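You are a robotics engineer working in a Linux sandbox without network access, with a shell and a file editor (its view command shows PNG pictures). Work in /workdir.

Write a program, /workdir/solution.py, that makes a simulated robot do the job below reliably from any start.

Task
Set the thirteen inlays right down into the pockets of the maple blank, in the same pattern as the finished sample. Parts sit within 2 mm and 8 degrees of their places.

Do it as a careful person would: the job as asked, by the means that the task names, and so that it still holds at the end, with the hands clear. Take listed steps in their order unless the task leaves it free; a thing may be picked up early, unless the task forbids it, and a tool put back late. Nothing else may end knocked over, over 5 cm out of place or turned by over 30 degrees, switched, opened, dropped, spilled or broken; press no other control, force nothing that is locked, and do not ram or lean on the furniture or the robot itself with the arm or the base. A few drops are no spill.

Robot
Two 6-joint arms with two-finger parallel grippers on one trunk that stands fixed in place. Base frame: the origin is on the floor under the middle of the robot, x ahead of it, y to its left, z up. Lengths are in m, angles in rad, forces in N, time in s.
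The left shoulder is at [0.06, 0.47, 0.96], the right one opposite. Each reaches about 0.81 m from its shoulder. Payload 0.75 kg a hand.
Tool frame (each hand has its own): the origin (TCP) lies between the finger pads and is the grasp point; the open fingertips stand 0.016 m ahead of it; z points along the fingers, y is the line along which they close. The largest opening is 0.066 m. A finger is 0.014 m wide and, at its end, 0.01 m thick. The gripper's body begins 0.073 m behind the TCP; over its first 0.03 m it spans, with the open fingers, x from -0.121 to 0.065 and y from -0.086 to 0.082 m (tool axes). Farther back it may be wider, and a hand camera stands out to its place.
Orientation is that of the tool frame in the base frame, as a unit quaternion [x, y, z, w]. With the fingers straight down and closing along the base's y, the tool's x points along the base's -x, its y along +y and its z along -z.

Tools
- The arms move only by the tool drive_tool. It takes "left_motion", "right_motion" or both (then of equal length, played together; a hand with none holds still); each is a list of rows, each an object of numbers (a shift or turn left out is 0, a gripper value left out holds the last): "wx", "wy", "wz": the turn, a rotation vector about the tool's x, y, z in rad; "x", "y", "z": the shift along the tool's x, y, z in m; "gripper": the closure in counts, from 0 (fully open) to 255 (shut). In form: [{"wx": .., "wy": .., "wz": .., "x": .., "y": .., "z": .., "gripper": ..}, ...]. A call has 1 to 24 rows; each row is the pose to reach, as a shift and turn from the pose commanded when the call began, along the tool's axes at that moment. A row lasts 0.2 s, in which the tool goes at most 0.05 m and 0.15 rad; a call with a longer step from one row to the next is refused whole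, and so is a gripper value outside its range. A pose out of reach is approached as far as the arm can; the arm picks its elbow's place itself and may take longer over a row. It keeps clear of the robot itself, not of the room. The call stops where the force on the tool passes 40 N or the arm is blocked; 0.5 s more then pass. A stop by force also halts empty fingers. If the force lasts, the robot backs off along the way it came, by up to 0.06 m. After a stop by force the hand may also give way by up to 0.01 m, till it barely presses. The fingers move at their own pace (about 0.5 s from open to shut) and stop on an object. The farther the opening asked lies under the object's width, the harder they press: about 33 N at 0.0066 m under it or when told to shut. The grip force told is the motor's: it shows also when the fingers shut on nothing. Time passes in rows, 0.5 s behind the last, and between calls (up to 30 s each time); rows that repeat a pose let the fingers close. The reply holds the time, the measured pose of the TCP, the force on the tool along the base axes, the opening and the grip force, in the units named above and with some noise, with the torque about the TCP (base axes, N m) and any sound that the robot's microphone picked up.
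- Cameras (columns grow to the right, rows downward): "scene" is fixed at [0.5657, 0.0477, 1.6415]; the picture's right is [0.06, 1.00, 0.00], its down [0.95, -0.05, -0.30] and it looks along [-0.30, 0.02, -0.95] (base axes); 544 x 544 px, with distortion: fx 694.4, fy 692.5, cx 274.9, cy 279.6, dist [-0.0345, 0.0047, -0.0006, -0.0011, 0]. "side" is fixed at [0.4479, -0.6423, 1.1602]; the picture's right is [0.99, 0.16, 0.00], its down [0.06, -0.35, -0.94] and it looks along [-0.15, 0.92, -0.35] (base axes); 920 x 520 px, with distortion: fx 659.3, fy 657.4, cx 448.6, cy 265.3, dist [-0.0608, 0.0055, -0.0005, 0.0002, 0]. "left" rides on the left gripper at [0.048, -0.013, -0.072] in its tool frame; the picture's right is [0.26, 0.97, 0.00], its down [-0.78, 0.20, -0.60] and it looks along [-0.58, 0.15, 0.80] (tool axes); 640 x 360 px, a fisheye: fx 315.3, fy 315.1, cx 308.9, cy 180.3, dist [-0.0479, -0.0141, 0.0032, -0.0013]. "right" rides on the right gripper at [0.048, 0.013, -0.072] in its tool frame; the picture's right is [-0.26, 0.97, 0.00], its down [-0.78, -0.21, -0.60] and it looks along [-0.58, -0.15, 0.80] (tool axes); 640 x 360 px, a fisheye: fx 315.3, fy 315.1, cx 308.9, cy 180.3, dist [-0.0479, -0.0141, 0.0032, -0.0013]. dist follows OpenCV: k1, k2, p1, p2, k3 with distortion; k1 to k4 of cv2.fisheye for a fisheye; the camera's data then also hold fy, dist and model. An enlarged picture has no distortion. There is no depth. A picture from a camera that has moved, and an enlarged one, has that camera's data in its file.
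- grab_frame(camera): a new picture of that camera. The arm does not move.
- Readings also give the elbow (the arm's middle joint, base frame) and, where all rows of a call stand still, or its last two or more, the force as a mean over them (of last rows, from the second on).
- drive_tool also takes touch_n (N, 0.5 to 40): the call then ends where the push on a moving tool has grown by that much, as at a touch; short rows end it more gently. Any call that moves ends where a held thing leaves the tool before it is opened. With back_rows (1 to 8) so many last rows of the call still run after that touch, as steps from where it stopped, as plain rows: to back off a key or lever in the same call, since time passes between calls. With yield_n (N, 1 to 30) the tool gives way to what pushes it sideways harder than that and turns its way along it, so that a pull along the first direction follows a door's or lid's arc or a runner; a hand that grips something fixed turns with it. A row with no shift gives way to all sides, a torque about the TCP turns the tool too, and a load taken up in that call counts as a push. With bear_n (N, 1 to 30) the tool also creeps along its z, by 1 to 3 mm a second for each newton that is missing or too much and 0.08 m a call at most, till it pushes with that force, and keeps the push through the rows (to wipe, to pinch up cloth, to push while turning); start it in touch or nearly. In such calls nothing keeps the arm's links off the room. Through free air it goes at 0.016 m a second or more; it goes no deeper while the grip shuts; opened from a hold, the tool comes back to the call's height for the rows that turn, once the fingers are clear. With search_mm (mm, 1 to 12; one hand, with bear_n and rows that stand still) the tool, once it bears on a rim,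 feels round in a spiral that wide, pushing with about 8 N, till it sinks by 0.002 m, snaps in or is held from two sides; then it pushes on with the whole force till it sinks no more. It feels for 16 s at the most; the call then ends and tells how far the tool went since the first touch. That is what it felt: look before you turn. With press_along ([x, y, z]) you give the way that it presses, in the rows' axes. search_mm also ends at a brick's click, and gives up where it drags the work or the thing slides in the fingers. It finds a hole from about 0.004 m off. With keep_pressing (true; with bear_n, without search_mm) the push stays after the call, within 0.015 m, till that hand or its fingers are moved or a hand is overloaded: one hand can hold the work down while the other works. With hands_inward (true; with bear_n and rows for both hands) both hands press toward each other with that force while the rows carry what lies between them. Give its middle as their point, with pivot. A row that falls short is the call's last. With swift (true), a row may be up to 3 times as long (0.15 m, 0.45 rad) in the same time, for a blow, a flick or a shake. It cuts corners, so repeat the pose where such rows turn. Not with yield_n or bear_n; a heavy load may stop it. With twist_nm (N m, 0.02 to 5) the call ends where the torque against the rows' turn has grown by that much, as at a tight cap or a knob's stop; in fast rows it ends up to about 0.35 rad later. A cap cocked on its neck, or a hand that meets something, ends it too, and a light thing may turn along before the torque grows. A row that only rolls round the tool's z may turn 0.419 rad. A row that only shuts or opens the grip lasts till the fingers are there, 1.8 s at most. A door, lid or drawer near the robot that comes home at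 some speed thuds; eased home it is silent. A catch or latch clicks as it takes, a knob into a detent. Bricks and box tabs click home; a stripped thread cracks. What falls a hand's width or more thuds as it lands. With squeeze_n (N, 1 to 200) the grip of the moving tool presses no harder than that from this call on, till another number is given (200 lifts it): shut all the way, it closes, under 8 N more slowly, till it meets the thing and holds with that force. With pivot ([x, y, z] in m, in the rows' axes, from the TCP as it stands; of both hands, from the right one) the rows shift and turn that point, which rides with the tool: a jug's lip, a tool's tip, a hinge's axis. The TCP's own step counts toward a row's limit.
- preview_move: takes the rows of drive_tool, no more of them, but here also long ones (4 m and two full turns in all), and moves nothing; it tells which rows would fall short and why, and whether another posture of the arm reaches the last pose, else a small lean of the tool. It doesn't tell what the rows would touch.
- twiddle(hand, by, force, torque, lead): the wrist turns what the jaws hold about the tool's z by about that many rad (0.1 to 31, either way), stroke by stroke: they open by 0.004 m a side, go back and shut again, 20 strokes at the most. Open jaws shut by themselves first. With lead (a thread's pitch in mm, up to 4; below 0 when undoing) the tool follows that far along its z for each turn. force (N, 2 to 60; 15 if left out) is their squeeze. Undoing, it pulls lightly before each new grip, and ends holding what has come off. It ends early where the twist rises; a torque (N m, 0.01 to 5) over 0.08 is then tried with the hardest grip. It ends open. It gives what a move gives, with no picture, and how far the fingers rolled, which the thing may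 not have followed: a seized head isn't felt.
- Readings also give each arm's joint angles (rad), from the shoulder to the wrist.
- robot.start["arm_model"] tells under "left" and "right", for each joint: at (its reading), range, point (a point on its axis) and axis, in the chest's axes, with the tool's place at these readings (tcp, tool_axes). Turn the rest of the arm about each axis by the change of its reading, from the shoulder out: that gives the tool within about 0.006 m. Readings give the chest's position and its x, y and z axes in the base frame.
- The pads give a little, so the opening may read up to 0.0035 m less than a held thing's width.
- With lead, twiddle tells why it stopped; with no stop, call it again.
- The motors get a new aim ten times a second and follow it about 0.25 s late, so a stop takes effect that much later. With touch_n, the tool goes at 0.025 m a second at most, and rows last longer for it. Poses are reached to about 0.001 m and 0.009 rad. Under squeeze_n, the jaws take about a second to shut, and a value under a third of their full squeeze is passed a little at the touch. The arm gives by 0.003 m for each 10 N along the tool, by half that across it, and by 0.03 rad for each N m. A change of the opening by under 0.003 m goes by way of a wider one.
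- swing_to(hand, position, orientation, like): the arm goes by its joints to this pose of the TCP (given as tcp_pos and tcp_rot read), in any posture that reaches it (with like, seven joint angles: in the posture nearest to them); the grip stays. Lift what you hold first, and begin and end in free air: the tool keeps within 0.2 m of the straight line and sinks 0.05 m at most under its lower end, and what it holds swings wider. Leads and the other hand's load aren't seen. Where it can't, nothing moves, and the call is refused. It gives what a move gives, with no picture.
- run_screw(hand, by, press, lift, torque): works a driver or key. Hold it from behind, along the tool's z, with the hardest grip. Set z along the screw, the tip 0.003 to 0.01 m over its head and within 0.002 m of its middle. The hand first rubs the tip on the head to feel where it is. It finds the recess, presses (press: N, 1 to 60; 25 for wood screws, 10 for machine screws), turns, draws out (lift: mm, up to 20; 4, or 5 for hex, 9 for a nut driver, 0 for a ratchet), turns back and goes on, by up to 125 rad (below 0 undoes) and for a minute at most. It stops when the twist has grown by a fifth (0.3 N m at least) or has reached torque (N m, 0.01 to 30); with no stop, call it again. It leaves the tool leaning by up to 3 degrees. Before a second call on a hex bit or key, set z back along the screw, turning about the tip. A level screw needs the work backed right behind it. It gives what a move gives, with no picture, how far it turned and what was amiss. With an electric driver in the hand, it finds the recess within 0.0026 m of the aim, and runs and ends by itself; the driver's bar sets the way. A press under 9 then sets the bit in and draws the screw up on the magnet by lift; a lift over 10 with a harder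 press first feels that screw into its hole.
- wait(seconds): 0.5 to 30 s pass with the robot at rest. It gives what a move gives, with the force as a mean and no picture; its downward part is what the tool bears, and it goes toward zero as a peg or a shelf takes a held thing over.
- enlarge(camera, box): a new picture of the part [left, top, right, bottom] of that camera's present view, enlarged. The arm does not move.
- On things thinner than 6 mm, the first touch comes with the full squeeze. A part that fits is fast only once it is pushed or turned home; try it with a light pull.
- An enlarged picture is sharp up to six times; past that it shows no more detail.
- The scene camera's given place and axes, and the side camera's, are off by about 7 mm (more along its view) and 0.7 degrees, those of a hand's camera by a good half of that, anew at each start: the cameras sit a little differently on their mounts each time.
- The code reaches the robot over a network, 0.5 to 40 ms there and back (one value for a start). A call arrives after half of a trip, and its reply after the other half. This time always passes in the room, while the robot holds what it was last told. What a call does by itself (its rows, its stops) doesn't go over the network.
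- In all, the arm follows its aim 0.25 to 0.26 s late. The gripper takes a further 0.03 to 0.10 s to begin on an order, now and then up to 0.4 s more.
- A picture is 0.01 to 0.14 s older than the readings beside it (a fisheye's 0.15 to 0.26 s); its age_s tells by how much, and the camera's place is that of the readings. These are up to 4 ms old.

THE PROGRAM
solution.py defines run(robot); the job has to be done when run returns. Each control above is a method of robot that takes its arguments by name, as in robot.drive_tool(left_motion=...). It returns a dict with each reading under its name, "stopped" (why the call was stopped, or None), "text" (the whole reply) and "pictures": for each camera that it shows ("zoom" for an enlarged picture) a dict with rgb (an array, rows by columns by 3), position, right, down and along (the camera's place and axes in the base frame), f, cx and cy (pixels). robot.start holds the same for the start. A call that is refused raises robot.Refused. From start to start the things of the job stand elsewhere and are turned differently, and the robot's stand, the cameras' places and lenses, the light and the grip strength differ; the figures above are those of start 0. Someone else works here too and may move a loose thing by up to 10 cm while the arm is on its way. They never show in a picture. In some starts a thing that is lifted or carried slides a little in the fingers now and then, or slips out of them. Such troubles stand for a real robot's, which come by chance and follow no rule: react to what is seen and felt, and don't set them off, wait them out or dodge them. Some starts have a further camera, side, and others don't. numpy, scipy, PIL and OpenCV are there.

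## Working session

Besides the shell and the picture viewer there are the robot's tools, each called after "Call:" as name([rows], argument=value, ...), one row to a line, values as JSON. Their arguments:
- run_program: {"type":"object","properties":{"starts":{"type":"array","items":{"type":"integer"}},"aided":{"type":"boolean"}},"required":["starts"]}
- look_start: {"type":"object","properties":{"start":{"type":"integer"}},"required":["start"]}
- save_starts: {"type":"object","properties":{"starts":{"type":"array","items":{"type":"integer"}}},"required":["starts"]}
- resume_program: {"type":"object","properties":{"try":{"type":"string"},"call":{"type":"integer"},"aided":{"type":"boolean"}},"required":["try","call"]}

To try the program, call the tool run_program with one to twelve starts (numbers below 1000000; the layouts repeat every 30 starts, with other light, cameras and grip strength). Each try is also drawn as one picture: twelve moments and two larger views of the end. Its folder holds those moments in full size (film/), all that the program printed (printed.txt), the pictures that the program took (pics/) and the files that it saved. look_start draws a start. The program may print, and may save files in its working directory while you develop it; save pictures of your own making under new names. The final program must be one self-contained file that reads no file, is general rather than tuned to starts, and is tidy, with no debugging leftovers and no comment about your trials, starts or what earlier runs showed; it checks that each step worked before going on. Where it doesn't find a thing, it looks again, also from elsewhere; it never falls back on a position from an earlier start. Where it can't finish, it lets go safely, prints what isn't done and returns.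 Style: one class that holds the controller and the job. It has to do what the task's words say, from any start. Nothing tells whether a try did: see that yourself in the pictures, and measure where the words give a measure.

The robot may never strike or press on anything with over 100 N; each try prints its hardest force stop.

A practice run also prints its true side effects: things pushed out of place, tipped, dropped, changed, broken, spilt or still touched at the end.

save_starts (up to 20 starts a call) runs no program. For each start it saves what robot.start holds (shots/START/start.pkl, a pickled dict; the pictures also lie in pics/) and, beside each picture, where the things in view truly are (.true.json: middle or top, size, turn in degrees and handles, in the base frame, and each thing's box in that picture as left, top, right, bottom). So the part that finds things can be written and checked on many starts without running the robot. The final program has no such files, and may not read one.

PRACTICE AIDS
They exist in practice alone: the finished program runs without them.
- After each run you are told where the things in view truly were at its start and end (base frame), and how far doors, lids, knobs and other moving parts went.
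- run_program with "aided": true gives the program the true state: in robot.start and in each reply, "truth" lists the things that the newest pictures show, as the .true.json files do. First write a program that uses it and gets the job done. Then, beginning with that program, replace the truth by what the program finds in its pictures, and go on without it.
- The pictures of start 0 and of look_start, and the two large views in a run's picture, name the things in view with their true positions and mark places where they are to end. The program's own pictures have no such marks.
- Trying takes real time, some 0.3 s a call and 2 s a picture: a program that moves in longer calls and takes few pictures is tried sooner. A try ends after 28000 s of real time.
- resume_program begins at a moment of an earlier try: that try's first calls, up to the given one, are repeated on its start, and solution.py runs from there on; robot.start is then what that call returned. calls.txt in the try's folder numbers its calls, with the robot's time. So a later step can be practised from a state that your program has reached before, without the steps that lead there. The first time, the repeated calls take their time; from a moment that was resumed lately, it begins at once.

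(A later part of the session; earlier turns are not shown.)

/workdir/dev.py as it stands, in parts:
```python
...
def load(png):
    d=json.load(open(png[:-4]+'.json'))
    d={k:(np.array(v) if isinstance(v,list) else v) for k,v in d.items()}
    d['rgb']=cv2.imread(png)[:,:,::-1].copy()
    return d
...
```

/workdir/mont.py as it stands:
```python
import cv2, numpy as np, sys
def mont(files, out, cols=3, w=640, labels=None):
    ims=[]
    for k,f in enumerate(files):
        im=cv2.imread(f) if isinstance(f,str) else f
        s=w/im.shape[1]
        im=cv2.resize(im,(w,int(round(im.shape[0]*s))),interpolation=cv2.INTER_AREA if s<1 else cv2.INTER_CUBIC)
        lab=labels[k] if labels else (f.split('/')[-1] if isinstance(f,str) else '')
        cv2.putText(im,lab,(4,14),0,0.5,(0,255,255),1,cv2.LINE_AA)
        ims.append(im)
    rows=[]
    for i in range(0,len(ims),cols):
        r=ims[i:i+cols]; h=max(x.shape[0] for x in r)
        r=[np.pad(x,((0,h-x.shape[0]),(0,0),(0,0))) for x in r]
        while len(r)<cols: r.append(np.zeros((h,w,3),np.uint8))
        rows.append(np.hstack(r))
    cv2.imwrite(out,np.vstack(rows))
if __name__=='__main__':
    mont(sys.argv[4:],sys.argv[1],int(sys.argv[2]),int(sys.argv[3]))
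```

```bash
cd /workdir; D=$(ls -d runs/* | tail -1); cat $D/printed.txt | sed 's/array//g'; ls $D/pics | grep png
```

```text
clock: 2.0
left_tcp_pos: [0.3091, 0.1741, 1.0579]
left_tcp_rot: [0.001, 1.0, 0.006, -0.005]
left_ft_force: [0.4, -1.7, 0.6]
left_ft_torque: [-0.04, 0.03, -0.03]
left_opening: 0.0659
left_gripper_force: 0.0
left_joint angles: [0.873, 0.103, 0.0, 1.447, 0.002, 1.609, 0.869]
left_elbow: [0.1197, 0.4011, 1.2513]
right_tcp_pos: [0.2491, -0.3998, 0.9974]
right_tcp_rot: [-0.002, 1.0, -0.001, -0.008]
right_ft_force: [1.3, 1.4, 1.2]
right_ft_torque: [0.0, 0.06, -0.04]
right_opening: 0.0661
right_gripper_force: 0.0
right_joint angles: [0.354, -0.492, 0.0, 2.246, 0.002, 1.401, 0.353]
right_elbow: [-0.0237, -0.5005, 1.2532]
chest position: [-0.0008, -0.0005, 0.9594]
chest axes: [[1.0, 0.0, 0.0], [0.0, 1.0, 0.0], [0.0, 0.0, 1.0]]
swing -0.6 0.3 False (([ -4.8,   1.6, -13.8]), ([1.18, 1.92, 0.23])) [0.677, 0.86, 0.0, 0.728, -0.021, 1.292, 0.084] 3.6
 down (([ 0.2, -0.9, -3.6]), ([1.19, 1.43, 0.02])) [0.677, 0.944, 0.0, 0.84, -0.028, 1.091, 0.086] [-4.9, 4.1, -0.2]
 it (([ 0.9, -1.7, -9.3]), ([ 0.13,  0.3 , -0.08])) [3.6, -3.8, 0.0]
 it (([-0.7,  0.5, -5.6]), ([ 0.32,  0.47, -0.19])) [4.2, -3.3, -0.5]
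 it (([-0.2,  1.1, -4.2]), ([ 0.23,  0.26, -0.07])) [3.3, -3.3, -0.7]
time 6.793938636779785
swing 0 0.5 False (([  1.4,   0.8, -18.4]), ([ 1.78,  2.41, -0.02])) [0.778, 0.826, 0.0, 0.864, -0.368, 1.159, 0.869] 10.8
 down (([ 4.6, -2.7, -1.6]), ([0.47, 0.63, 0.  ])) [0.778, 0.906, 0.0, 0.965, -0.419, 0.96, 0.965] [1.1, -0.6, 0.5]
 it (([ -0. ,   3.5, -11.5]), ([0.67, 0.99, 0.17])) [2.9, -3.1, -1.4]
 it (([-0.2,  2.8, -5.8]), ([0.67, 0.27, 0.17])) [3.8, -3.8, -1.2]
 it (([-1.8,  2.5, -3.5]), ([ 0.36,  0.52, -0.03])) [2.4, -3.0, -1.6]
time 12.191413402557373
swing 0 0.8 False (([  2. ,   2. , -18.8]), ([1.72, 1.79, 0.35])) [0.85, 0.705, 0.0, 1.216, -0.796, 0.852, 1.271] 17.2
 down (([ 4.2, -1.5, -0.5]), ([ 0.51,  0.81, -0.03])) [0.85, 0.827, 0.0, 1.258, -0.948, 0.724, 1.48] [1.3, 0.1, 2.0]
 it (([-0.3, -3.2,  2.2]), ([-0.03, -0.06,  0.36])) [0.9, -1.2, 1.4]
 it (([-2.3, -2.2, -2.4]), ([ 0.04,  0.04, -0.11])) [0.6, -0.8, 0.6]
 it (([-5.1,  1. , -7. ]), ([ 0.43,  0.3 , -0.44])) [1.6, -3.4, -0.5]
time 17.957114934921265
swing 0 0.8 True (([-2.7, -0.3, -6.8]), ([0.35, 1.17, 0.65])) [0.857, 0.677, 0.0, 1.232, -0.805, 0.848, -1.843] 26.6
 down (([ 2. , -2.2, -0.6]), ([ 0.15,  0.66, -0.06])) [0.853, 0.82, 0.0, 1.274, -0.958, 0.714, -1.646] [0.5, -1.3, 1.2]
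 it (([0.6, 0.8, 1.9]), ([ 0.09,  0.3 , -0.21])) [0.3, -0.7, 0.4]
 it (([ 2.3,  2. , -0.7]), ([ 0.18, -0.32,  0.45])) [-0.6, -0.1, 1.1]
 it (([-0.9,  1.1, -2.2]), ([ 0.23, -0.06,  0.34])) [0.7, -0.1, 0.0]
time 23.597700357437134
swing 0 0.5 True (([-1.8, -0.6, -6.4]), ([1.28, 1.1 , 0.09])) [0.791, 0.799, 0.0, 0.876, -0.386, 1.159, -2.255] 34.2
 down (([ 3.4, -0.5, -0.3]), ([0.33, 0.63, 0.09])) [0.78, 0.887, 0.0, 1.002, -0.428, 0.941, -2.162] [0.7, -0.4, 1.1]
 it (([1.6, 1.1, 0.3]), ([ 0.36,  0.63, -0.03])) [0.9, -1.1, 1.0]
 it (([ 1.8,  2.3, -3.2]), ([-0.03, -0.06,  0.11])) [1.1, -1.0, 1.5]
 it (([-0.7,  1.4, -3.6]), ([0.22, 0.05, 0.06])) [1.2, -0.9, 0.0]
time 28.81938672065735
swing -0.9 0.6 True (([  0.2,  -0.2, -18.2]), ([ 1.7 ,  1.72, -0.86])) [0.613, 0.656, 0.0, 1.21, 0.239, 0.752, 2.707] 44.2
 down (([ 6.6, -0.5,  3.4]), ([ 0.53,  0.76, -0.31])) [0.607, 0.761, 0.0, 1.272, 0.314, 0.565, 2.627] [0.0, 0.3, 0.5]
 it (([ 2.4,  3.4, -2.5]), ([0.06, 0.09, 0.62])) [0.1, -0.4, 0.5]
 it (([-1. ,  0.1, -6.5]), ([ 0.18,  0.2 , -0.02])) [1.3, -1.4, 0.5]
 it (([-4.5,  1.9, -7.5]), ([ 0.65,  0.7 , -0.38])) [1.6, -1.1, 0.9]
time 37.09574508666992
wait (([-0.5, -0.2, -0.5]), ([0., 0., 0.])) [0.674, 0.874, 0.0, 0.977, -0.031, 0.909, 0.087] [0.4, 0.7, 0.8]
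wait (([-0.8,  0.4, -1.9]), ([ 0.04, -0.25,  0.03])) [0.674, 0.874, 0.0, 0.977, -0.037, 0.909, 0.091] [0.5, -0.7, 1.5]
wait (([-1.1,  0.4, -2.3]), ([ 0.13, -0.04, -0.09])) [0.674, 0.876, 0.0, 0.979, -0.037, 0.909, 0.091] [1.1, 0.0, 0.8]
wait (([-1.2, -2. , -2. ]), ([ 0.13, -0.04, -0.09])) [0.674, 0.876, 0.0, 0.979, -0.037, 0.909, 0.091] [1.2, 0.5, 1.5]
0 1 (([-1.3, -2. , -2.2]), ([ 0.13, -0.04, -0.09])) [0.674, 0.876, 0.0, 0.979, -0.037, 0.909, 0.091] [-0.5, 1.7, 0.2]
0 2 (([-2.6, -0.7, -2.7]), ([ 0.27,  0.03, -0.07])) [0.674, 0.876, 0.0, 0.979, -0.037, 0.911, 0.091] [-1.9, 1.7, -0.2]
0 3 (([-2.5,  0.3, -6.3]), ([ 0.48,  0.34, -0.04])) [0.674, 0.881, 0.0, 0.977, -0.037, 0.913, 0.091] [-5.1, 3.0, 1.1]
0 4 (([-2.1, -0.3, -5.5]), ([ 0.48,  0.34, -0.04])) [0.674, 0.885, 0.0, 0.972, -0.037, 0.916, 0.091] [-4.0, 4.3, 0.4]
0 5 (([-0.4, -1.5, -4.6]), ([ 0.48,  0.34, -0.04])) [0.674, 0.888, 0.0, 0.962, -0.037, 0.92, 0.091] [-5.5, 3.3, -0.9]
0 6 (([ 0.1, -1.9, -4.1]), ([ 0.48,  0.34, -0.04])) [0.674, 0.892, 0.0, 0.956, -0.037, 0.925, 0.089] [-4.4, 3.2, -0.5]
0 5 (([ 0.1, -1.9, -4.1]), ([ 0.48,  0.34, -0.04])) [0.674, 0.892, 0.0, 0.956, -0.037, 0.925, 0.089] [-4.2, 3.2, 0.2]
0 4 (([ 0.1, -2.9, -3.9]), ([ 0.31,  0.16, -0.05])) [0.674, 0.892, 0.0, 0.955, -0.035, 0.922, 0.089] [1.7, -1.1, 0.2]
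0 3 (([-0.2, -1.4, -6.8]), ([ 0.31,  0.16, -0.05])) [0.674, 0.892, 0.0, 0.962, -0.035, 0.916, 0.089] [2.9, -2.4, -0.6]
0 2 (([ -2.1,   0.3, -10.5]), ([ 0.66,  0.53, -0.03])) [0.674, 0.892, 0.0, 0.974, -0.037, 0.911, 0.089] [4.3, -2.5, -1.1]
0 1 (([ -2.3,   0.3, -10.7]), ([0.6 , 0.43, 0.08])) [0.674, 0.892, 0.0, 0.976, -0.037, 0.911, 0.089] [4.3, -1.8, 0.0]
0 0 (([ -3.8,   1.1, -13. ]), ([ 0.7 ,  0.65, -0.  ])) [0.674, 0.892, 0.0, 0.984, -0.037, 0.904, 0.091] [3.2, -2.7, -1.1]
0 -1 (([ -5.2,   1.7, -14.9]), ([0.84, 0.73, 0.01])) [0.675, 0.892, 0.0, 0.991, -0.037, 0.901, 0.093] [4.3, -2.8, -0.4]
0 -2 (([ -6.6,   3.1, -17.5]), ([1.01, 0.91, 0.02])) [0.675, 0.89, 0.0, 0.998, -0.038, 0.897, 0.094] [4.3, -4.4, -0.7]
0 -3 (([ -7.6,   2.4, -19.5]), ([1.01, 0.91, 0.02])) [0.677, 0.885, 0.0, 1.014, -0.038, 0.89, 0.096] [5.1, -3.0, -1.6]
0 -4 (([ -8.8,   2.2, -17.6]), ([1.01, 0.91, 0.02])) [0.679, 0.883, 0.0, 1.018, -0.04, 0.888, 0.098] [4.3, -2.7, -0.4]
0 -5 (([ -8.9,   2.2, -17.5]), ([1.01, 0.91, 0.02])) [0.679, 0.881, 0.0, 1.018, -0.04, 0.888, 0.098] [4.1, -3.0, -1.7]
0 -6 (([-10.3,   1.9, -17.7]), ([1.01, 0.91, 0.02])) [0.681, 0.88, 0.0, 1.021, -0.04, 0.887, 0.099] [4.6, -4.5, -0.4]
0 -5 (([-10.4,   1.9, -17.8]), ([1.01, 0.91, 0.02])) [0.681, 0.88, 0.0, 1.023, -0.04, 0.887, 0.099] [2.3, -2.8, -1.6]
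0 -4 (([-10.6,   1.6, -19. ]), ([ 1.27,  1.3 , -0.1 ])) [0.681, 0.88, 0.0, 1.021, -0.04, 0.892, 0.099] [-1.1, 0.9, -1.0]
0 -3 (([-10.5,   1.4, -18.7]), ([ 1.27,  1.3 , -0.1 ])) [0.681, 0.88, 0.0, 1.021, -0.04, 0.892, 0.099] [-0.2, 0.0, -1.1]
0 -2 (([ -8.7,   1.6, -15.1]), ([1.12, 0.88, 0.04])) [0.681, 0.88, 0.0, 1.012, -0.04, 0.895, 0.099] [-2.2, 1.4, 0.1]
0 -1 (([ -8.1,   0.6, -13.1]), ([1.12, 0.88, 0.04])) [0.681, 0.88, 0.0, 1.005, -0.04, 0.902, 0.099] [-3.2, 1.8, -0.1]
0 0 (([ -7. ,  -0.7, -10.3]), ([0.91, 0.59, 0.04])) [0.681, 0.88, 0.0, 0.995, -0.04, 0.908, 0.099] [-3.9, 3.2, 0.0]
1 1 (([ -7. ,  -0.8, -10.2]), ([0.78, 0.63, 0.12])) [0.681, 0.88, 0.0, 0.995, -0.04, 0.908, 0.098] [-1.8, 1.0, -0.9]
1 2 (([ -6.8,  -1.1, -10. ]), ([0.75, 0.52, 0.13])) [0.681, 0.88, 0.0, 0.995, -0.038, 0.906, 0.096] [0.3, -0.5, -0.4]
1 3 (([ -6.2,  -0.5, -11.1]), ([ 0.64,  0.41, -0.13])) [0.679, 0.88, 0.0, 0.998, -0.038, 0.899, 0.094] [4.3, -3.2, -0.8]
1 4 (([ -7.2,   0. , -12. ]), ([ 0.78,  0.49, -0.12])) [0.679, 0.88, 0.0, 1.004, -0.038, 0.897, 0.093] [3.9, -2.5, 0.4]
1 5 (([ -8.8,   2.6, -16.6]), ([ 0.82,  0.59, -0.12])) [0.677, 0.878, 0.0, 1.014, -0.037, 0.89, 0.091] [4.6, -3.6, -0.9]
1 6 (([ -8.4,   2.7, -15.9]), ([ 0.82,  0.59, -0.12])) [0.677, 0.878, 0.0, 1.018, -0.037, 0.888, 0.091] [4.2, -4.1, -1.3]
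1 5 (([ -8.2,   3.1, -16. ]), ([ 0.82,  0.59, -0.12])) [0.675, 0.878, 0.0, 1.018, -0.037, 0.888, 0.089] [1.2, -1.0, -0.6]
1 4 (([ -8.4,   2.4, -16.2]), ([ 1.  ,  0.8 , -0.08])) [0.675, 0.878, 0.0, 1.018, -0.037, 0.89, 0.089] [0.3, -0.8, -0.3]
1 3 (([ -7.2,   4.4, -13.8]), ([ 1.  ,  0.8 , -0.08])) [0.675, 0.878, 0.0, 1.014, -0.037, 0.895, 0.089] [-2.4, 1.5, 0.2]
1 2 (([ -7. ,   2.3, -11.8]), ([ 0.91,  0.8 , -0.24])) [0.675, 0.878, 0.0, 1.005, -0.037, 0.901, 0.089] [-2.5, 2.1, -0.7]
1 1 (([ -5.8,   1.6, -10.2]), ([ 0.8 ,  0.6 , -0.02])) [0.675, 0.878, 0.0, 1.002, -0.037, 0.901, 0.089] [-2.7, 1.6, -0.7]
1 0 (([ -5.7,   1.5, -10. ]), ([ 0.8 ,  0.6 , -0.02])) [0.675, 0.878, 0.0, 1.002, -0.037, 0.902, 0.089] [-3.5, 2.6, 0.1]
1 -1 (([-4.5,  0.8, -8.8]), ([ 0.66,  0.53, -0.03])) [0.675, 0.878, 0.0, 0.995, -0.037, 0.906, 0.091] [-3.8, 3.8, -0.6]
1 -2 (([-4.4,  0.7, -8.7]), ([ 0.69,  0.63, -0.04])) [0.675, 0.878, 0.0, 0.995, -0.037, 0.906, 0.091] [-3.1, 2.6, 0.4]
1 -3 (([-4.2, -1. , -6.7]), ([0.57, 0.32, 0.09])) [0.677, 0.878, 0.0, 0.986, -0.038, 0.909, 0.094] [-4.2, 3.5, -0.4]
1 -4 (([-4.4, -1.3, -5.9]), ([0.57, 0.32, 0.09])) [0.679, 0.88, 0.0, 0.981, -0.038, 0.913, 0.096] [-4.1, 4.2, 0.1]
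1 -5 (([-4.3, -1.4, -5.8]), ([0.57, 0.32, 0.09])) [0.679, 0.88, 0.0, 0.981, -0.038, 0.913, 0.096] [-5.0, 4.2, -0.1]
1 -6 (([-4.6, -3.5, -3.8]), ([0.43, 0.24, 0.08])) [0.681, 0.883, 0.0, 0.974, -0.04, 0.916, 0.098] [-3.7, 3.6, -0.1]
1 -5 (([-4.5, -3.6, -3.7]), ([0.43, 0.24, 0.08])) [0.681, 0.883, 0.0, 0.972, -0.04, 0.916, 0.098] [-2.8, 3.2, -0.1]
1 -4 (([-4.5, -3.6, -3.7]), ([0.43, 0.24, 0.08])) [0.681, 0.883, 0.0, 0.972, -0.04, 0.916, 0.098] [-1.7, 2.3, 0.1]
1 -3 (([-2.7, -4.5, -4.4]), ([0.36, 0.03, 0.09])) [0.681, 0.883, 0.0, 0.972, -0.04, 0.911, 0.098] [1.9, -1.9, 0.0]
1 -2 (([-3.8, -4.2, -6.2]), ([0.36, 0.03, 0.09])) [0.681, 0.883, 0.0, 0.974, -0.04, 0.909, 0.098] [2.2, -1.2, 0.3]
1 -1 (([-4.1, -2.6, -5.9]), ([0.4 , 0.14, 0.08])) [0.681, 0.883, 0.0, 0.977, -0.04, 0.909, 0.098] [1.9, -2.9, 0.0]
1 0 (([-5.2, -3.2, -5.8]), ([0.4 , 0.14, 0.08])) [0.681, 0.883, 0.0, 0.979, -0.04, 0.909, 0.098] [3.0, -2.5, 0.4]
2 1 (([-5.2, -3.1, -5.9]), ([0.5, 0.1, 0.1])) [0.681, 0.883, 0.0, 0.979, -0.04, 0.909, 0.098] [3.1, -2.0, -0.3]
2 2 (([-5.4, -2.9, -6.1]), ([ 0.48,  0.34, -0.04])) [0.681, 0.883, 0.0, 0.979, -0.04, 0.909, 0.098] [1.3, -1.8, -1.0]
2 3 (([-5.6, -2.8, -6.2]), ([ 0.48,  0.34, -0.04])) [0.681, 0.883, 0.0, 0.981, -0.04, 0.911, 0.098] [3.3, -2.1, -0.8]
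2 4 (([-4.9, -1.7, -7.3]), ([ 0.62,  0.42, -0.02])) [0.681, 0.883, 0.0, 0.981, -0.038, 0.913, 0.096] [2.2, -1.7, 0.2]
2 5 (([-5. , -1.6, -7.4]), ([ 0.73,  0.39, -0.  ])) [0.681, 0.883, 0.0, 0.981, -0.038, 0.913, 0.096] [3.8, -2.8, 0.6]
2 6 (([-5.2, -1.3, -7.5]), ([ 0.73,  0.39, -0.  ])) [0.681, 0.883, 0.0, 0.981, -0.038, 0.915, 0.096] [2.8, -3.3, -0.5]
2 5 (([-5.4, -1.2, -7.5]), ([ 0.78,  0.49, -0.12])) [0.681, 0.883, 0.0, 0.983, -0.038, 0.915, 0.096] [2.8, -1.9, 0.1]
2 4 (([-5.9, -1.5, -7.9]), ([0.71, 0.39, 0.1 ])) [0.681, 0.881, 0.0, 0.983, -0.038, 0.913, 0.096] [3.4, -2.9, -0.7]
2 3 (([-5.8, -1.5, -7.9]), ([0.71, 0.39, 0.1 ])) [0.681, 0.881, 0.0, 0.984, -0.038, 0.913, 0.096] [2.3, -1.5, -0.3]
2 2 (([-5.6, -1.6, -7.8]), ([0.71, 0.39, 0.1 ])) [0.681, 0.881, 0.0, 0.984, -0.038, 0.911, 0.096] [0.9, -1.4, -0.2]
2 1 (([-5.6, -1.6, -7.8]), ([ 0.72,  0.27, -0.1 ])) [0.681, 0.881, 0.0, 0.984, -0.038, 0.911, 0.096] [-0.7, 1.4, 0.5]
2 0 (([-5.5, -1.7, -7.7]), ([ 0.61,  0.3 , -0.13])) [0.681, 0.881, 0.0, 0.984, -0.038, 0.909, 0.096] [-1.2, 0.9, 0.6]
2 -1 (([-5.6, -1.9, -7.7]), ([ 0.39,  0.35, -0.2 ])) [0.681, 0.881, 0.0, 0.984, -0.038, 0.906, 0.096] [0.5, -0.1, 0.7]
2 -2 (([-5.1, -2.3, -7.6]), ([ 0.4 , -0.01, -0.16])) [0.679, 0.881, 0.0, 0.984, -0.038, 0.902, 0.096] [1.3, -1.3, 0.0]
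2 -3 (([-4.1, -3.6, -8. ]), ([ 0.38,  0.  , -0.05])) [0.679, 0.881, 0.0, 0.986, -0.038, 0.899, 0.096] [2.4, -1.7, 0.4]
2 -4 (([-4.1, -3.5, -8.1]), ([ 0.38,  0.  , -0.05])) [0.679, 0.881, 0.0, 0.986, -0.038, 0.899, 0.096] [1.5, -1.3, 0.3]
2 -5 (([-4.1, -3.5, -8.2]), ([ 0.38,  0.  , -0.05])) [0.679, 0.881, 0.0, 0.986, -0.038, 0.897, 0.096] [-0.5, 0.2, -0.3]
2 -6 (([-3.8, -3.7, -8.2]), ([ 0.24, -0.07, -0.07])) [0.679, 0.883, 0.0, 0.988, -0.038, 0.895, 0.096] [-0.4, 0.0, 0.2]
2 -5 (([-3.8, -3.7, -8.3]), ([ 0.24, -0.07, -0.07])) [0.679, 0.883, 0.0, 0.988, -0.038, 0.895, 0.096] [0.5, -0.5, -0.1]
2 -4 (([-3.8, -3.6, -8.5]), ([ 0.24, -0.07, -0.07])) [0.679, 0.883, 0.0, 0.988, -0.038, 0.895, 0.096] [1.2, -0.7, 0.4]
2 -3 (([-3.9, -2.1, -8.2]), ([ 0.31,  0.16, -0.05])) [0.679, 0.883, 0.0, 0.988, -0.038, 0.899, 0.096] [-0.8, 1.3, 0.5]
2 -2 (([-3.9, -2.1, -8.3]), ([ 0.31,  0.16, -0.05])) [0.679, 0.883, 0.0, 0.988, -0.038, 0.899, 0.096] [1.1, -0.9, -0.4]
2 -1 (([-6.3, -0.5, -9.4]), ([ 0.54,  0.45, -0.15])) [0.679, 0.883, 0.0, 0.988, -0.038, 0.906, 0.096] [-0.1, 2.7, -0.5]
2 0 (([-6.2, -0.6, -9.4]), ([ 0.54,  0.45, -0.15])) [0.679, 0.883, 0.0, 0.988, -0.038, 0.906, 0.096] [0.5, -0.9, -0.6]
time 74.88197875022888
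import cv2, numpy as np, json, pickle, glob
from s
000_left.png
000_right.png
000_scene.png
000_side.png
008_zoom.png
009_zoom.png
017_zoom.png
018_zoom.png
027_zoom.png
028_zoom.png
036_zoom.png
037_zoom.png
046_zoom.png
047_zoom.png
055_zoom.png
056_zoom.png
```

```bash
cd /workdir; P=runs/004_start0/pics; python3 mont.py pics/a.png 4 480 $P/0*_zoom.png
```

```text
(no output)
```

View /workdir/pics/a.png

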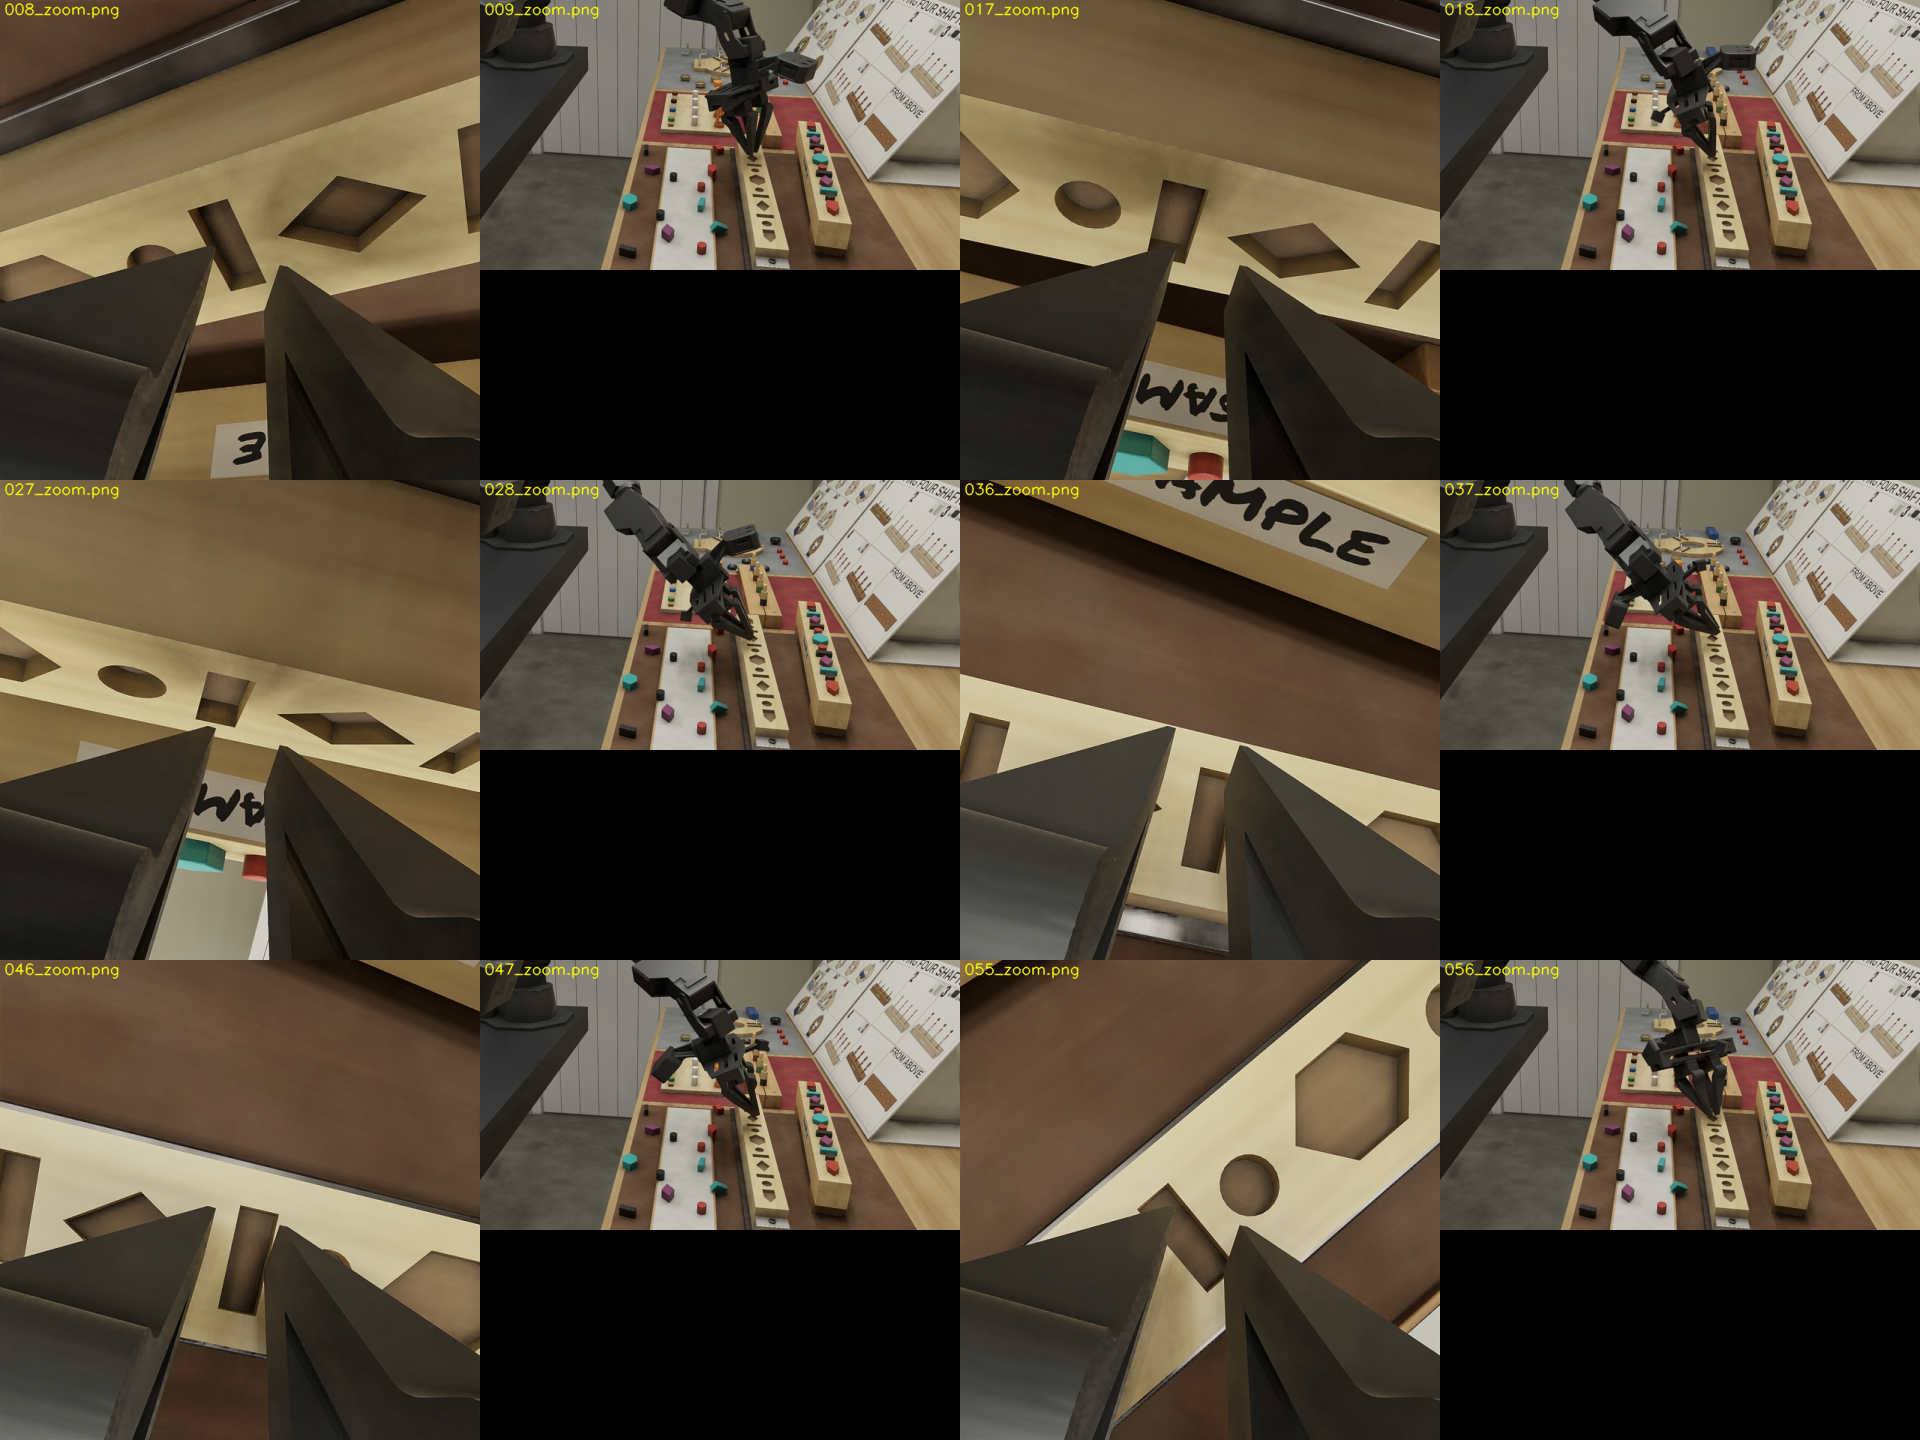

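```bash
cd /workdir; cat > kin.py <<'EOF'
import numpy as np, pickle
from scipy.spatial.transform import Rotation as Rot
np.set_printoptions(precision=4,suppress=True,linewidth=200)
def rv(v): return Rot.from_rotvec(v).as_matrix()
def fk_model(m,q,chest):
    p=np.array(m['tcp']); R=np.array(m['tool_axes']).T
    u,s,vt=np.linalg.svd(R); R=u@vt
    for j in range(6,-1,-1):
        a=np.array(m['axis'][j]); 
        if not a.any(): continue
        Q=rv(a/np.linalg.norm(a)*(q[j]-m['at'][j])); c=np.array(m['point'][j])
        p=c+Q@(p-c); R=Q@R
    return p+chest,R
EOF
python3 -c "
from kin import *
s=pickle.load(open('runs/003_start0/start_full.pkl','rb')); m=s['arm_model']['left']
L=pickle.load(open('runs/004_start0/log.pkl','rb'))
rows=[]
for tag,r in L:
    if tag[0]=='zoom': continue
    p,R=fk_model(m,r['left_joint angles'],np.array([0,0,0.96]))
    Rr=Rot.from_quat(r['left_tcp_rot']).as_matrix()
    rows.append(np.r_[(np.array(r['left_tcp_pos'])-p)*1000,np.degrees(Rot.from_matrix(Rr@R.T).as_rotvec())])
rows=np.array(rows); print(rows[:36:3].round(2)); print(rows[-70:].mean(0),rows[-70:].std(0))
q=np.array([r['left_joint angles'] for t,r in L if t[0]!='zoom'])[-76:]
for j in (0,1,3,4,5,6): print(j,np.unique(q[:,j]))
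print([r['clock'] for t,r in L if t[0]!='zoom'][-10:])
print([r['left_elbow'] for t,r in L if t[0]!='zoom'][-74:-54])
for h in('left','right'):
  m=s['arm_model'][h]
  p,R=fk_model(m,[0]*7,0); print(h,p,R.round(3).tolist())
"

```

```text
[[ 0.99  0.55 -0.9   0.   -0.11  0.07]
 [ 0.43  0.26  0.13 -0.   -0.09 -0.07]
 [ 0.41  1.32  0.51  0.27  0.04 -0.09]
 [-0.14  0.28 -0.24 -0.12  0.01 -0.07]
 [ 0.73  0.42 -1.19 -0.11  0.01 -0.05]
 [ 0.14 -0.52  0.82  0.07  0.06  0.07]
 [-0.55  0.8  -0.39  0.03  0.05 -0.01]
 [ 0.44  0.29  0.88 -0.09  0.   -0.03]
 [-0.42 -0.1  -0.42  0.09  0.15  0.03]
 [ 0.16 -0.94  0.14 -0.02  0.17 -0.11]
 [ 0.81 -0.56  0.55  0.01 -0.2  -0.04]
 [-0.2   0.4  -0.5   0.07  0.    0.03]]
[ 0.0621 -0.0985  0.0642  0.0049 -0.0142 -0.0023] [0.5253 0.6185 0.734  0.0785 0.0914 0.0894]
0 [0.674 0.675 0.677 0.679 0.681]
1 [0.874 0.876 0.878 0.88  0.881 0.883 0.885 0.888 0.89  0.892]
3 [0.955 0.956 0.962 0.972 0.974 0.976 0.977 0.979 0.981 0.983 0.984 0.986 0.988 0.991 0.995 0.998 1.002 1.004 1.005 1.012 1.014 1.018 1.021 1.023]
4 [-0.04  -0.038 -0.037 -0.035 -0.031]
5 [0.887 0.888 0.89  0.892 0.895 0.897 0.899 0.901 0.902 0.904 0.906 0.908 0.909 0.911 0.913 0.915 0.916 0.92  0.922 0.925]
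6 [0.087 0.089 0.091 0.093 0.094 0.096 0.098 0.099]
[107.0, 107.7, 108.5, 109.2, 110.0, 110.7, 111.4, 112.2, 112.9, 113.6]
[[0.2701, 0.3019, 1.1081], [0.2701, 0.3019, 1.1081], [0.2701, 0.3019, 1.1081], [0.2701, 0.3019, 1.1081], [0.27, 0.3027, 1.1082], [0.2737, 0.3018, 1.1049], [0.2728, 0.3027, 1.1022], [0.2723, 0.2988, 1.1009], [0.2723, 0.2988, 1.1009], [0.2723, 0.2988, 1.1009], [0.2723, 0.2988, 1.1009], [0.2723, 0.2988, 1.1009], [0.2723, 0.2988, 1.1009], [0.2723, 0.2988, 1.1009], [0.2708, 0.3006, 1.1021], [0.2708, 0.3006, 1.1021], [0.2689, 0.3016, 1.1054], [0.2716, 0.306, 1.105], [0.2716, 0.306, 1.105], [0.2687, 0.3012, 1.1021]]
left [0.1194 0.47   0.7997] [[1.0, 0.001, -0.001], [-0.001, 1.0, 0.0], [0.001, -0.0, 1.0]]
right [ 0.1195 -0.47    0.7998] [[1.0, -0.001, -0.001], [0.001, 1.0, 0.0], [0.001, -0.0, 1.0]]
```

```bash
cd /workdir; cat >> exp/base.py <<'EOF'
SH={'left':np.array([0.06,0.47,0.96]),'right':np.array([0.06,-0.47,0.96])}
SG={'left':np.array([-1,1,1,-1,1,-1.]),'right':np.ones(6)}
def Rx(a): c,s=np.cos(a),np.sin(a); return np.array([[1,0,0],[0,c,-s],[0,s,c]])
def Ry(a): c,s=np.cos(a),np.sin(a); return np.array([[c,0,s],[0,1,0],[-s,0,c]])
def Rz(a): c,s=np.cos(a),np.sin(a); return np.array([[c,-s,0],[s,c,0],[0,0,1]])
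UP=np.array([0.06,0,0.3]); FORE=0.3; HAND=0.2
def fk(h,q):
    a=np.asarray(q)*SG[h]
    R=Rz(a[0])@Ry(a[1]); p=SH[h]+R@UP
    R=R@Ry(a[2]); p=p+R[:,2]*FORE
    R=R@Rz(a[3])@Ry(a[4])@Rz(a[5])
    return p+R[:,2]*HAND,R
def ik(h,P,Q):
    w=P-Q[:,2]*HAND-SH[h]; a0=np.arctan2(w[1],w[0]); d=np.linalg.norm(w); u=np.linalg.norm(UP); off=np.arctan2(UP[0],UP[2])
    c=(d*d-u*u-FORE**2)/(2*u*FORE)
    if c>1: return None
    e=np.arccos(c); a2=e+off
    a1=np.arctan2(np.hypot(w[0],w[1]),w[2])-np.arctan2(FORE*np.sin(e),u+FORE*np.cos(e))-off
    M=(Rz(a0)@Ry(a1+a2)).T@Q
    return np.array([a0,a1,a2,np.arctan2(M[1,2],M[0,2]),np.arccos(M[2,2]),np.arctan2(M[2,1],-M[2,0])])*SG[h]
def q6(r,h): return np.array(r[h+'_joint angles'])[[0,1,3,4,5,6]]
EOF
python3 -c "
exec(open('exp/base.py').read())
L=pickle.load(open('runs/004_start0/log.pkl','rb'))
P=None;n=0
for tag,r in L:
    if tag[0]=='zoom' or tag[1]=='right': continue
    if tag[0]=='swing': P,Q=tag[2].copy(),tag[3]
    elif tag[0]=='rel': P=P+Q@tag[2]; Q=Q@rv(tag[3])
    q=q6(r,'left'); p,R=fk('left',q); n+=1
    if n<64: print(tag[0][:3],r['clock'],((q-ik('left',P,Q))*1000).round(0).astype(int), ((p-r['left_tcp_pos'])*1000).round(1), r['left_ft_force'])
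"
```

```text
swi 3.6 [ 1 14 11  2 13  5] [0.1 0.6 0.4] [-5.6, 3.7, -0.5]
rel 5.8 [  2  21 -33  -2  44   2] [ 0.3  0.1 -0.7] [-4.9, 4.1, -0.2]
rel 6.6 [  3  45 -49   2  44   1] [-0.3 -0.4 -0.8] [3.6, -3.8, 0.0]
rel 7.3 [  2  57 -54   4  46  -4] [ 0.3 -0.1 -0.8] [4.2, -3.3, -0.5]
rel 8.1 [  1  58 -47   2  46  -5] [-1.   0.8 -0.3] [3.3, -3.3, -0.7]
rel 9.5 [  1  64 -48  -2  47   2] [-0.2 -1.5 -1.1] [-0.8, -0.2, -1.4]
swi 10.8 [ -7  54 -46  18  38 -26] [-0.   1.2 -1.4] [5.1, -5.0, 0.9]
rel 12.1 [ -6  21 -39  17  29 -25] [ 2.1  0.5 -0.2] [1.1, -0.6, 0.5]
rel 12.9 [ -7  38 -35  18  29 -24] [ 0.4 -0.4 -0.4] [2.9, -3.1, -1.4]
rel 13.7 [ -8  43 -30  16  25 -24] [ 0.1 -1.3  0.6] [3.8, -3.8, -1.2]
rel 14.5 [ -9  47 -24  15  29 -22] [ 0.6 -0.7 -0.4] [2.4, -3.0, -1.6]
rel 16.0 [ -9  50 -18   5  21 -14] [-0.4 -0.6  0.6] [-0.3, -0.2, -1.9]
swi 17.2 [ -5  41 -27  26  21 -32] [-0.5  0.1  0.3] [4.5, -4.8, -0.5]
rel 19.1 [ -5   9 -22  29  12 -38] [ 1.1 -0.6 -0.2] [1.3, 0.1, 2.0]
rel 20.6 [  0  10 -28  38  17 -42] [ 0.3  0.3 -1.4] [0.9, -1.2, 1.4]
rel 21.4 [  6  14 -28  38  23 -38] [ 0.2  1.2 -1.2] [0.6, -0.8, 0.6]
rel 22.1 [ 12  19 -19  30  18 -30] [ 1.5 -1.2  0.4] [1.6, -3.4, -0.5]
rel 23.5 [10 35  5 10 13 -7] [ 1.  -1.  -0.1] [-0.6, 0.3, -1.6]
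swi 26.6 [  2  13 -11  17  17  -5] [1.  0.5 0.4] [-1.3, 1.6, 1.1]
rel 28.6 [  0   9 -20  26   7 -30] [ 0.7 -0.4 -0.4] [0.5, -1.3, 1.2]
rel 29.3 [ -2   5 -18  39   7 -47] [ 0.1 -0.3 -1.3] [0.3, -0.7, 0.4]
rel 30.8 [ -6   7 -16  29  10 -36] [-0.6  0.7 -1.6] [-0.6, -0.1, 1.1]
rel 31.6 [ -4  12 -20  23  18 -27] [ 0.8  0.  -0.4] [0.7, -0.1, 0.0]
rel 33.0 [ -5  46 -15  13  14 -17] [0.9 0.  0. ] [0.9, 0.2, -2.0]
swi 34.2 [  6  27 -34   0  38  -8] [-0.5 -0.7  0.2] [-4.5, 4.7, -0.9]
rel 36.2 [ -5  10 -19  11  17 -16] [ 0.2  0.3 -1.1] [0.7, -0.4, 1.1]
rel 37.0 [-10  14 -31  21  31 -32] [ 0.3  0.9 -0.7] [0.9, -1.1, 1.0]
rel 37.7 [-14  22 -37  24  29 -34] [ 0.6 -0.1 -0.2] [1.1, -1.0, 1.5]
rel 38.5 [-12  25 -30  18  24 -29] [-0.1 -1.3 -0.6] [1.2, -0.9, 0.0]
rel 39.9 [-13  59 -36  10  31 -21] [-0.4  0.5 -1.1] [0.3, -0.3, -1.8]
swi 44.2 [  0  43 -27  -4  26 -12] [-0.2 -0.3 -0.6] [5.5, -3.1, 0.5]
rel 45.6 [ -7  10 -34  -8  38   4] [ 0.2 -1.1 -1. ] [0.0, 0.3, 0.5]
rel 46.5 [-15  11 -32 -11  38   7] [ 0.6 -0.7 -0. ] [0.1, -0.4, 0.5]
rel 47.2 [-14  16 -21  -9  27   4] [-0.3  0.4  0.5] [1.3, -1.4, 0.5]
rel 48.1 [-13  27 -19 -10  33   1] [ 1.  -0.3  0. ] [1.6, -1.1, 0.9]
rel 49.5 [-13  41  -7   3  21  -9] [ 1.3  0.4 -0.3] [0.0, 0.9, -1.7]
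swi 52.2 [-11  23 -24   3  34   5] [ 0.7  0.7 -1.2] [-4.5, 4.3, -0.1]
rel 54.2 [ -5  19 -35   8  32  -9] [-0.2 -1.  -0.4] [0.4, -0.8, 0.0]
w 55.8 [ -3  19 -34   8  32  -9] [-0.7 -1.6 -0.3] [0.4, 0.7, 0.8]
w 57.3 [ -3  19 -34   2  32  -5] [ 0.2 -1.5  1.1] [0.5, -0.7, 1.5]
w 58.8 [ -3  21 -32   2  32  -5] [-0.1 -1.  -0.4] [1.1, 0.0, 0.8]
w 60.3 [ -3  21 -32   2  32  -5] [-0.   1.4 -0.7] [1.2, 0.5, 1.5]
rel 61.1 [ -2  17 -25   1  29  -3] [ 0.1  1.4 -0.5] [-0.5, 1.7, 0.2]
rel 61.8 [ -1  14 -19   1  28  -2] [ 1.1  0.3 -0.2] [-1.9, 1.7, -0.2]
rel 62.5 [  1  16 -14   0  26   0] [ 0.6 -0.4  0.8] [-5.1, 3.0, 1.1]
rel 63.3 [  2  16 -12  -1  26   2] [ 0.4  0.1 -0.9] [-4.0, 4.3, 0.4]
rel 64.0 [  3  16 -16  -1  27   3] [-0.   0.3 -0.4] [-5.5, 3.3, -0.9]
rel 64.8 [  4  16 -15  -2  29   3] [-0.4  0.6 -1.6] [-4.4, 3.2, -0.5]
rel 65.5 [  3  20 -22  -1  32   1] [-0.4  0.6 -1.6] [-4.2, 3.2, 0.2]
rel 66.2 [  2  23 -29   1  32   0] [ 0.1  0.8 -1.2] [1.7, -1.1, 0.2]
rel 67.0 [  1  27 -29   2  29  -2] [-0.2 -0.2 -0.4] [2.9, -2.4, -0.6]
rel 67.7 [ -1  30 -24   1  28  -4] [ 0.  -0.2 -0.7] [4.3, -2.5, -1.1]
rel 68.4 [ -2  33 -28   1  31  -5] [-0.2  0.1 -1.2] [4.3, -1.8, 0.0]
rel 69.2 [ -3  37 -27   2  27  -5] [ 0.6 -0.2 -1.3] [3.2, -2.7, -1.1]
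rel 69.9 [ -3  40 -26   3  27  -4] [ 0.5 -0.4 -1.6] [4.3, -2.8, -0.4]
rel 70.6 [ -4  41 -25   2  26  -5] [ 1.3 -1.1  0. ] [4.3, -4.4, -0.7]
rel 71.4 [ -3  39 -16   3  22  -4] [-0.5  0.2 -0. ] [5.1, -3.0, -1.6]
rel 72.1 [ -2  41 -18   2  23  -4] [-0.3 -0.1 -2. ] [4.3, -2.7, -0.4]
rel 72.9 [ -4  42 -24   2  26  -6] [ 0.1 -0.3 -0.8] [4.1, -3.0, -1.7]
rel 73.6 [ -3  44 -28   3  28  -6] [ 0.3 -0.6 -1. ] [4.6, -4.5, -0.4]
rel 74.3 [ -2  41 -19   2  25  -5] [-0.1 -0.3 -1.6] [2.3, -2.8, -1.6]
rel 75.1 [  0  38 -15   2  27  -3] [-0.1  0.3 -0. ] [-1.1, 0.9, -1.0]
rel 75.8 [ 1 35 -9  1 24 -1] [-0.2  0.5 -0.3] [-0.2, 0.0, -1.1]
```

```bash
cd /workdir; python3 -c "
exec(open('exp/base.py').read())
L=pickle.load(open('runs/004_start0/log.pkl','rb'))
P=None;n=0;Rm=None
for tag,r in L:
    if tag[0]=='zoom' or tag[1]=='right': continue
    if tag[0]=='swing': P,Q=tag[2].copy(),tag[3]; P2,Q2=P.copy(),Q.copy()
    elif tag[0]=='rel':
        P=P+Q@tag[2]; Q=Q@rv(tag[3])
        P2=P2+Rm@tag[2]; Q2=rv(Rm@tag[3])@Q2
    Rm=Rot.from_quat(r['left_tcp_rot']).as_matrix()
    q=q6(r,'left'); p,R=fk('left',q); n+=1
    if n<44: print(tag[0][:3],r['clock'],((q-ik('left',P,Q))*1000).round(0).astype(int),((q-ik('left',P2,Q2))*1000).round(0).astype(int), r['left_ft_force'],r['left_ft_torque'])
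"
```

```text
swi 3.6 [ 1 14 11  2 13  5] [ 1 14 11  2 13  5] [-5.6, 3.7, -0.5] [0.0, 0.04, 0.09]
rel 5.8 [  2  21 -33  -2  44   2] [  1  39 -67  -2  61   0] [-4.9, 4.1, -0.2] [0.01, 0.02, -0.02]
rel 6.6 [  3  45 -49   2  44   1] [  3  62 -82   2  60   0] [3.6, -3.8, 0.0] [0.03, 0.03, 0.01]
rel 7.3 [  2  57 -54   4  46  -4] [  1  72 -83   4  60  -6] [4.2, -3.3, -0.5] [-0.01, -0.04, 0.02]
rel 8.1 [  1  58 -47   2  46  -5] [  1  72 -73   3  59  -7] [3.3, -3.3, -0.7] [-0.01, -0.01, -0.03]
rel 9.5 [  1  64 -48  -2  47   2] [  1  50 -24  -1  35   2] [-0.8, -0.2, -1.4] [-0.02, 0.03, 0.02]
swi 10.8 [ -7  54 -46  18  38 -26] [ -7  54 -46  18  38 -26] [5.1, -5.0, 0.9] [0.02, 0.07, 0.0]
rel 12.1 [ -6  21 -39  17  29 -25] [ -7  40 -77  23  46 -36] [1.1, -0.6, 0.5] [0.03, 0.04, -0.04]
rel 12.9 [ -7  38 -35  18  29 -24] [ -8  56 -72  26  44 -36] [2.9, -3.1, -1.4] [0.01, 0.01, 0.01]
rel 13.7 [ -8  43 -30  16  25 -24] [ -9  60 -63  23  39 -35] [3.8, -3.8, -1.2] [-0.02, 0.03, -0.01]
rel 14.5 [ -9  47 -24  15  29 -22] [-11  63 -55  22  42 -32] [2.4, -3.0, -1.6] [0.02, 0.03, 0.05]
rel 16.0 [ -9  50 -18   5  21 -14] [-10  43  -5   4  15 -12] [-0.3, -0.2, -1.9] [0.0, -0.05, 0.03]
swi 17.2 [ -5  41 -27  26  21 -32] [ -5  41 -27  26  21 -32] [4.5, -4.8, -0.5] [0.02, 0.01, -0.05]
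rel 19.1 [ -5   9 -22  29  12 -38] [ -5  21 -46  41  19 -54] [1.3, 0.1, 2.0] [0.0, 0.0, -0.04]
rel 20.6 [  0  10 -28  38  17 -42] [ -1  22 -52  52  23 -60] [0.9, -1.2, 1.4] [-0.05, 0.02, -0.02]
rel 21.4 [  6  14 -28  38  23 -38] [  5  26 -53  52  29 -56] [0.6, -0.8, 0.6] [0.0, -0.01, 0.06]
rel 22.1 [ 12  19 -19  30  18 -30] [ 11  31 -43  43  23 -48] [1.6, -3.4, -0.5] [0.03, 0.02, 0.05]
rel 23.5 [10 35  5 10 13 -7] [ 10  41  -5  13  16 -11] [-0.6, 0.3, -1.6] [-0.02, 0.0, 0.02]
swi 26.6 [  2  13 -11  17  17  -5] [  2  13 -11  17  17  -5] [-1.3, 1.6, 1.1] [-0.01, 0.05, 0.11]
rel 28.6 [  0   9 -20  26   7 -30] [ -2  14 -30  31   9 -38] [0.5, -1.3, 1.2] [-0.01, 0.04, 0.0]
rel 29.3 [ -2   5 -18  39   7 -47] [ -5  10 -29  44   8 -55] [0.3, -0.7, 0.4] [0.03, -0.05, 0.02]
rel 30.8 [ -6   7 -16  29  10 -36] [ -8  12 -27  35  11 -44] [-0.6, -0.1, 1.1] [-0.02, 0.01, -0.03]
rel 31.6 [ -4  12 -20  23  18 -27] [ -7  17 -31  28  19 -35] [0.7, -0.1, 0.0] [0.01, -0.05, -0.01]
rel 33.0 [ -5  46 -15  13  14 -17] [ -7  46 -16  14  12 -20] [0.9, 0.2, -2.0] [-0.03, 0.0, -0.01]
swi 34.2 [  6  27 -34   0  38  -8] [  6  27 -34   0  38  -8] [-4.5, 4.7, -0.9] [0.03, -0.05, 0.0]
rel 36.2 [ -5  10 -19  11  17 -16] [ -5  21 -40  14  27 -21] [0.7, -0.4, 1.1] [0.05, 0.04, 0.05]
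rel 37.0 [-10  14 -31  21  31 -32] [-10  25 -53  24  41 -37] [0.9, -1.1, 1.0] [0.03, 0.0, -0.03]
rel 37.7 [-14  22 -37  24  29 -34] [-14  32 -58  28  39 -40] [1.1, -1.0, 1.5] [0.01, 0.03, -0.02]
rel 38.5 [-12  25 -30  18  24 -29] [-12  36 -50  22  33 -35] [1.2, -0.9, 0.0] [0.02, 0.01, 0.0]
rel 39.9 [-13  59 -36  10  31 -21] [-12  59 -36  10  32 -20] [0.3, -0.3, -1.8] [0.02, -0.02, 0.04]
swi 44.2 [  0  43 -27  -4  26 -12] [  0  43 -27  -4  26 -12] [5.5, -3.1, 0.5] [0.08, -0.02, -0.04]
rel 45.6 [ -7  10 -34  -8  38   4] [ -6  22 -57 -16  49  14] [0.0, 0.3, 0.5] [0.02, 0.0, -0.02]
rel 46.5 [-15  11 -32 -11  38   7] [-14  23 -56 -21  49  19] [0.1, -0.4, 0.5] [-0.01, 0.04, 0.0]
rel 47.2 [-14  16 -21  -9  27   4] [-13  28 -45 -19  37  15] [1.3, -1.4, 0.5] [0.02, -0.01, 0.0]
rel 48.1 [-13  27 -19 -10  33   1] [-12  39 -42 -20  43  12] [1.6, -1.1, 0.9] [0.0, -0.01, -0.03]
rel 49.5 [-13  41  -7   3  21  -9] [-12  40  -6   2  21  -8] [0.0, 0.9, -1.7] [-0.05, 0.02, -0.03]
swi 52.2 [-11  23 -24   3  34   5] [-11  23 -24   3  34   5] [-4.5, 4.3, -0.1] [-0.06, 0.0, 0.06]
rel 54.2 [ -5  19 -35   8  32  -9] [ -6  29 -55   9  42 -10] [0.4, -0.8, 0.0] [0.03, 0.02, -0.01]
w 55.8 [ -3  19 -34   8  32  -9] [ -4  29 -54   9  42 -10] [0.4, 0.7, 0.8] [0.02, 0.04, 0.0]
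w 57.3 [ -3  19 -34   2  32  -5] [ -4  29 -54   3  42  -6] [0.5, -0.7, 1.5] [0.01, 0.05, -0.01]
w 58.8 [ -3  21 -32   2  32  -5] [ -4  31 -52   3  42  -6] [1.1, 0.0, 0.8] [0.02, 0.03, 0.0]
w 60.3 [ -3  21 -32   2  32  -5] [ -4  31 -52   3  42  -6] [1.2, 0.5, 1.5] [-0.03, 0.01, -0.04]
rel 61.1 [ -2  17 -25   1  29  -3] [ -3  28 -46   2  39  -5] [-0.5, 1.7, 0.2] [-0.01, 0.0, -0.05]
```

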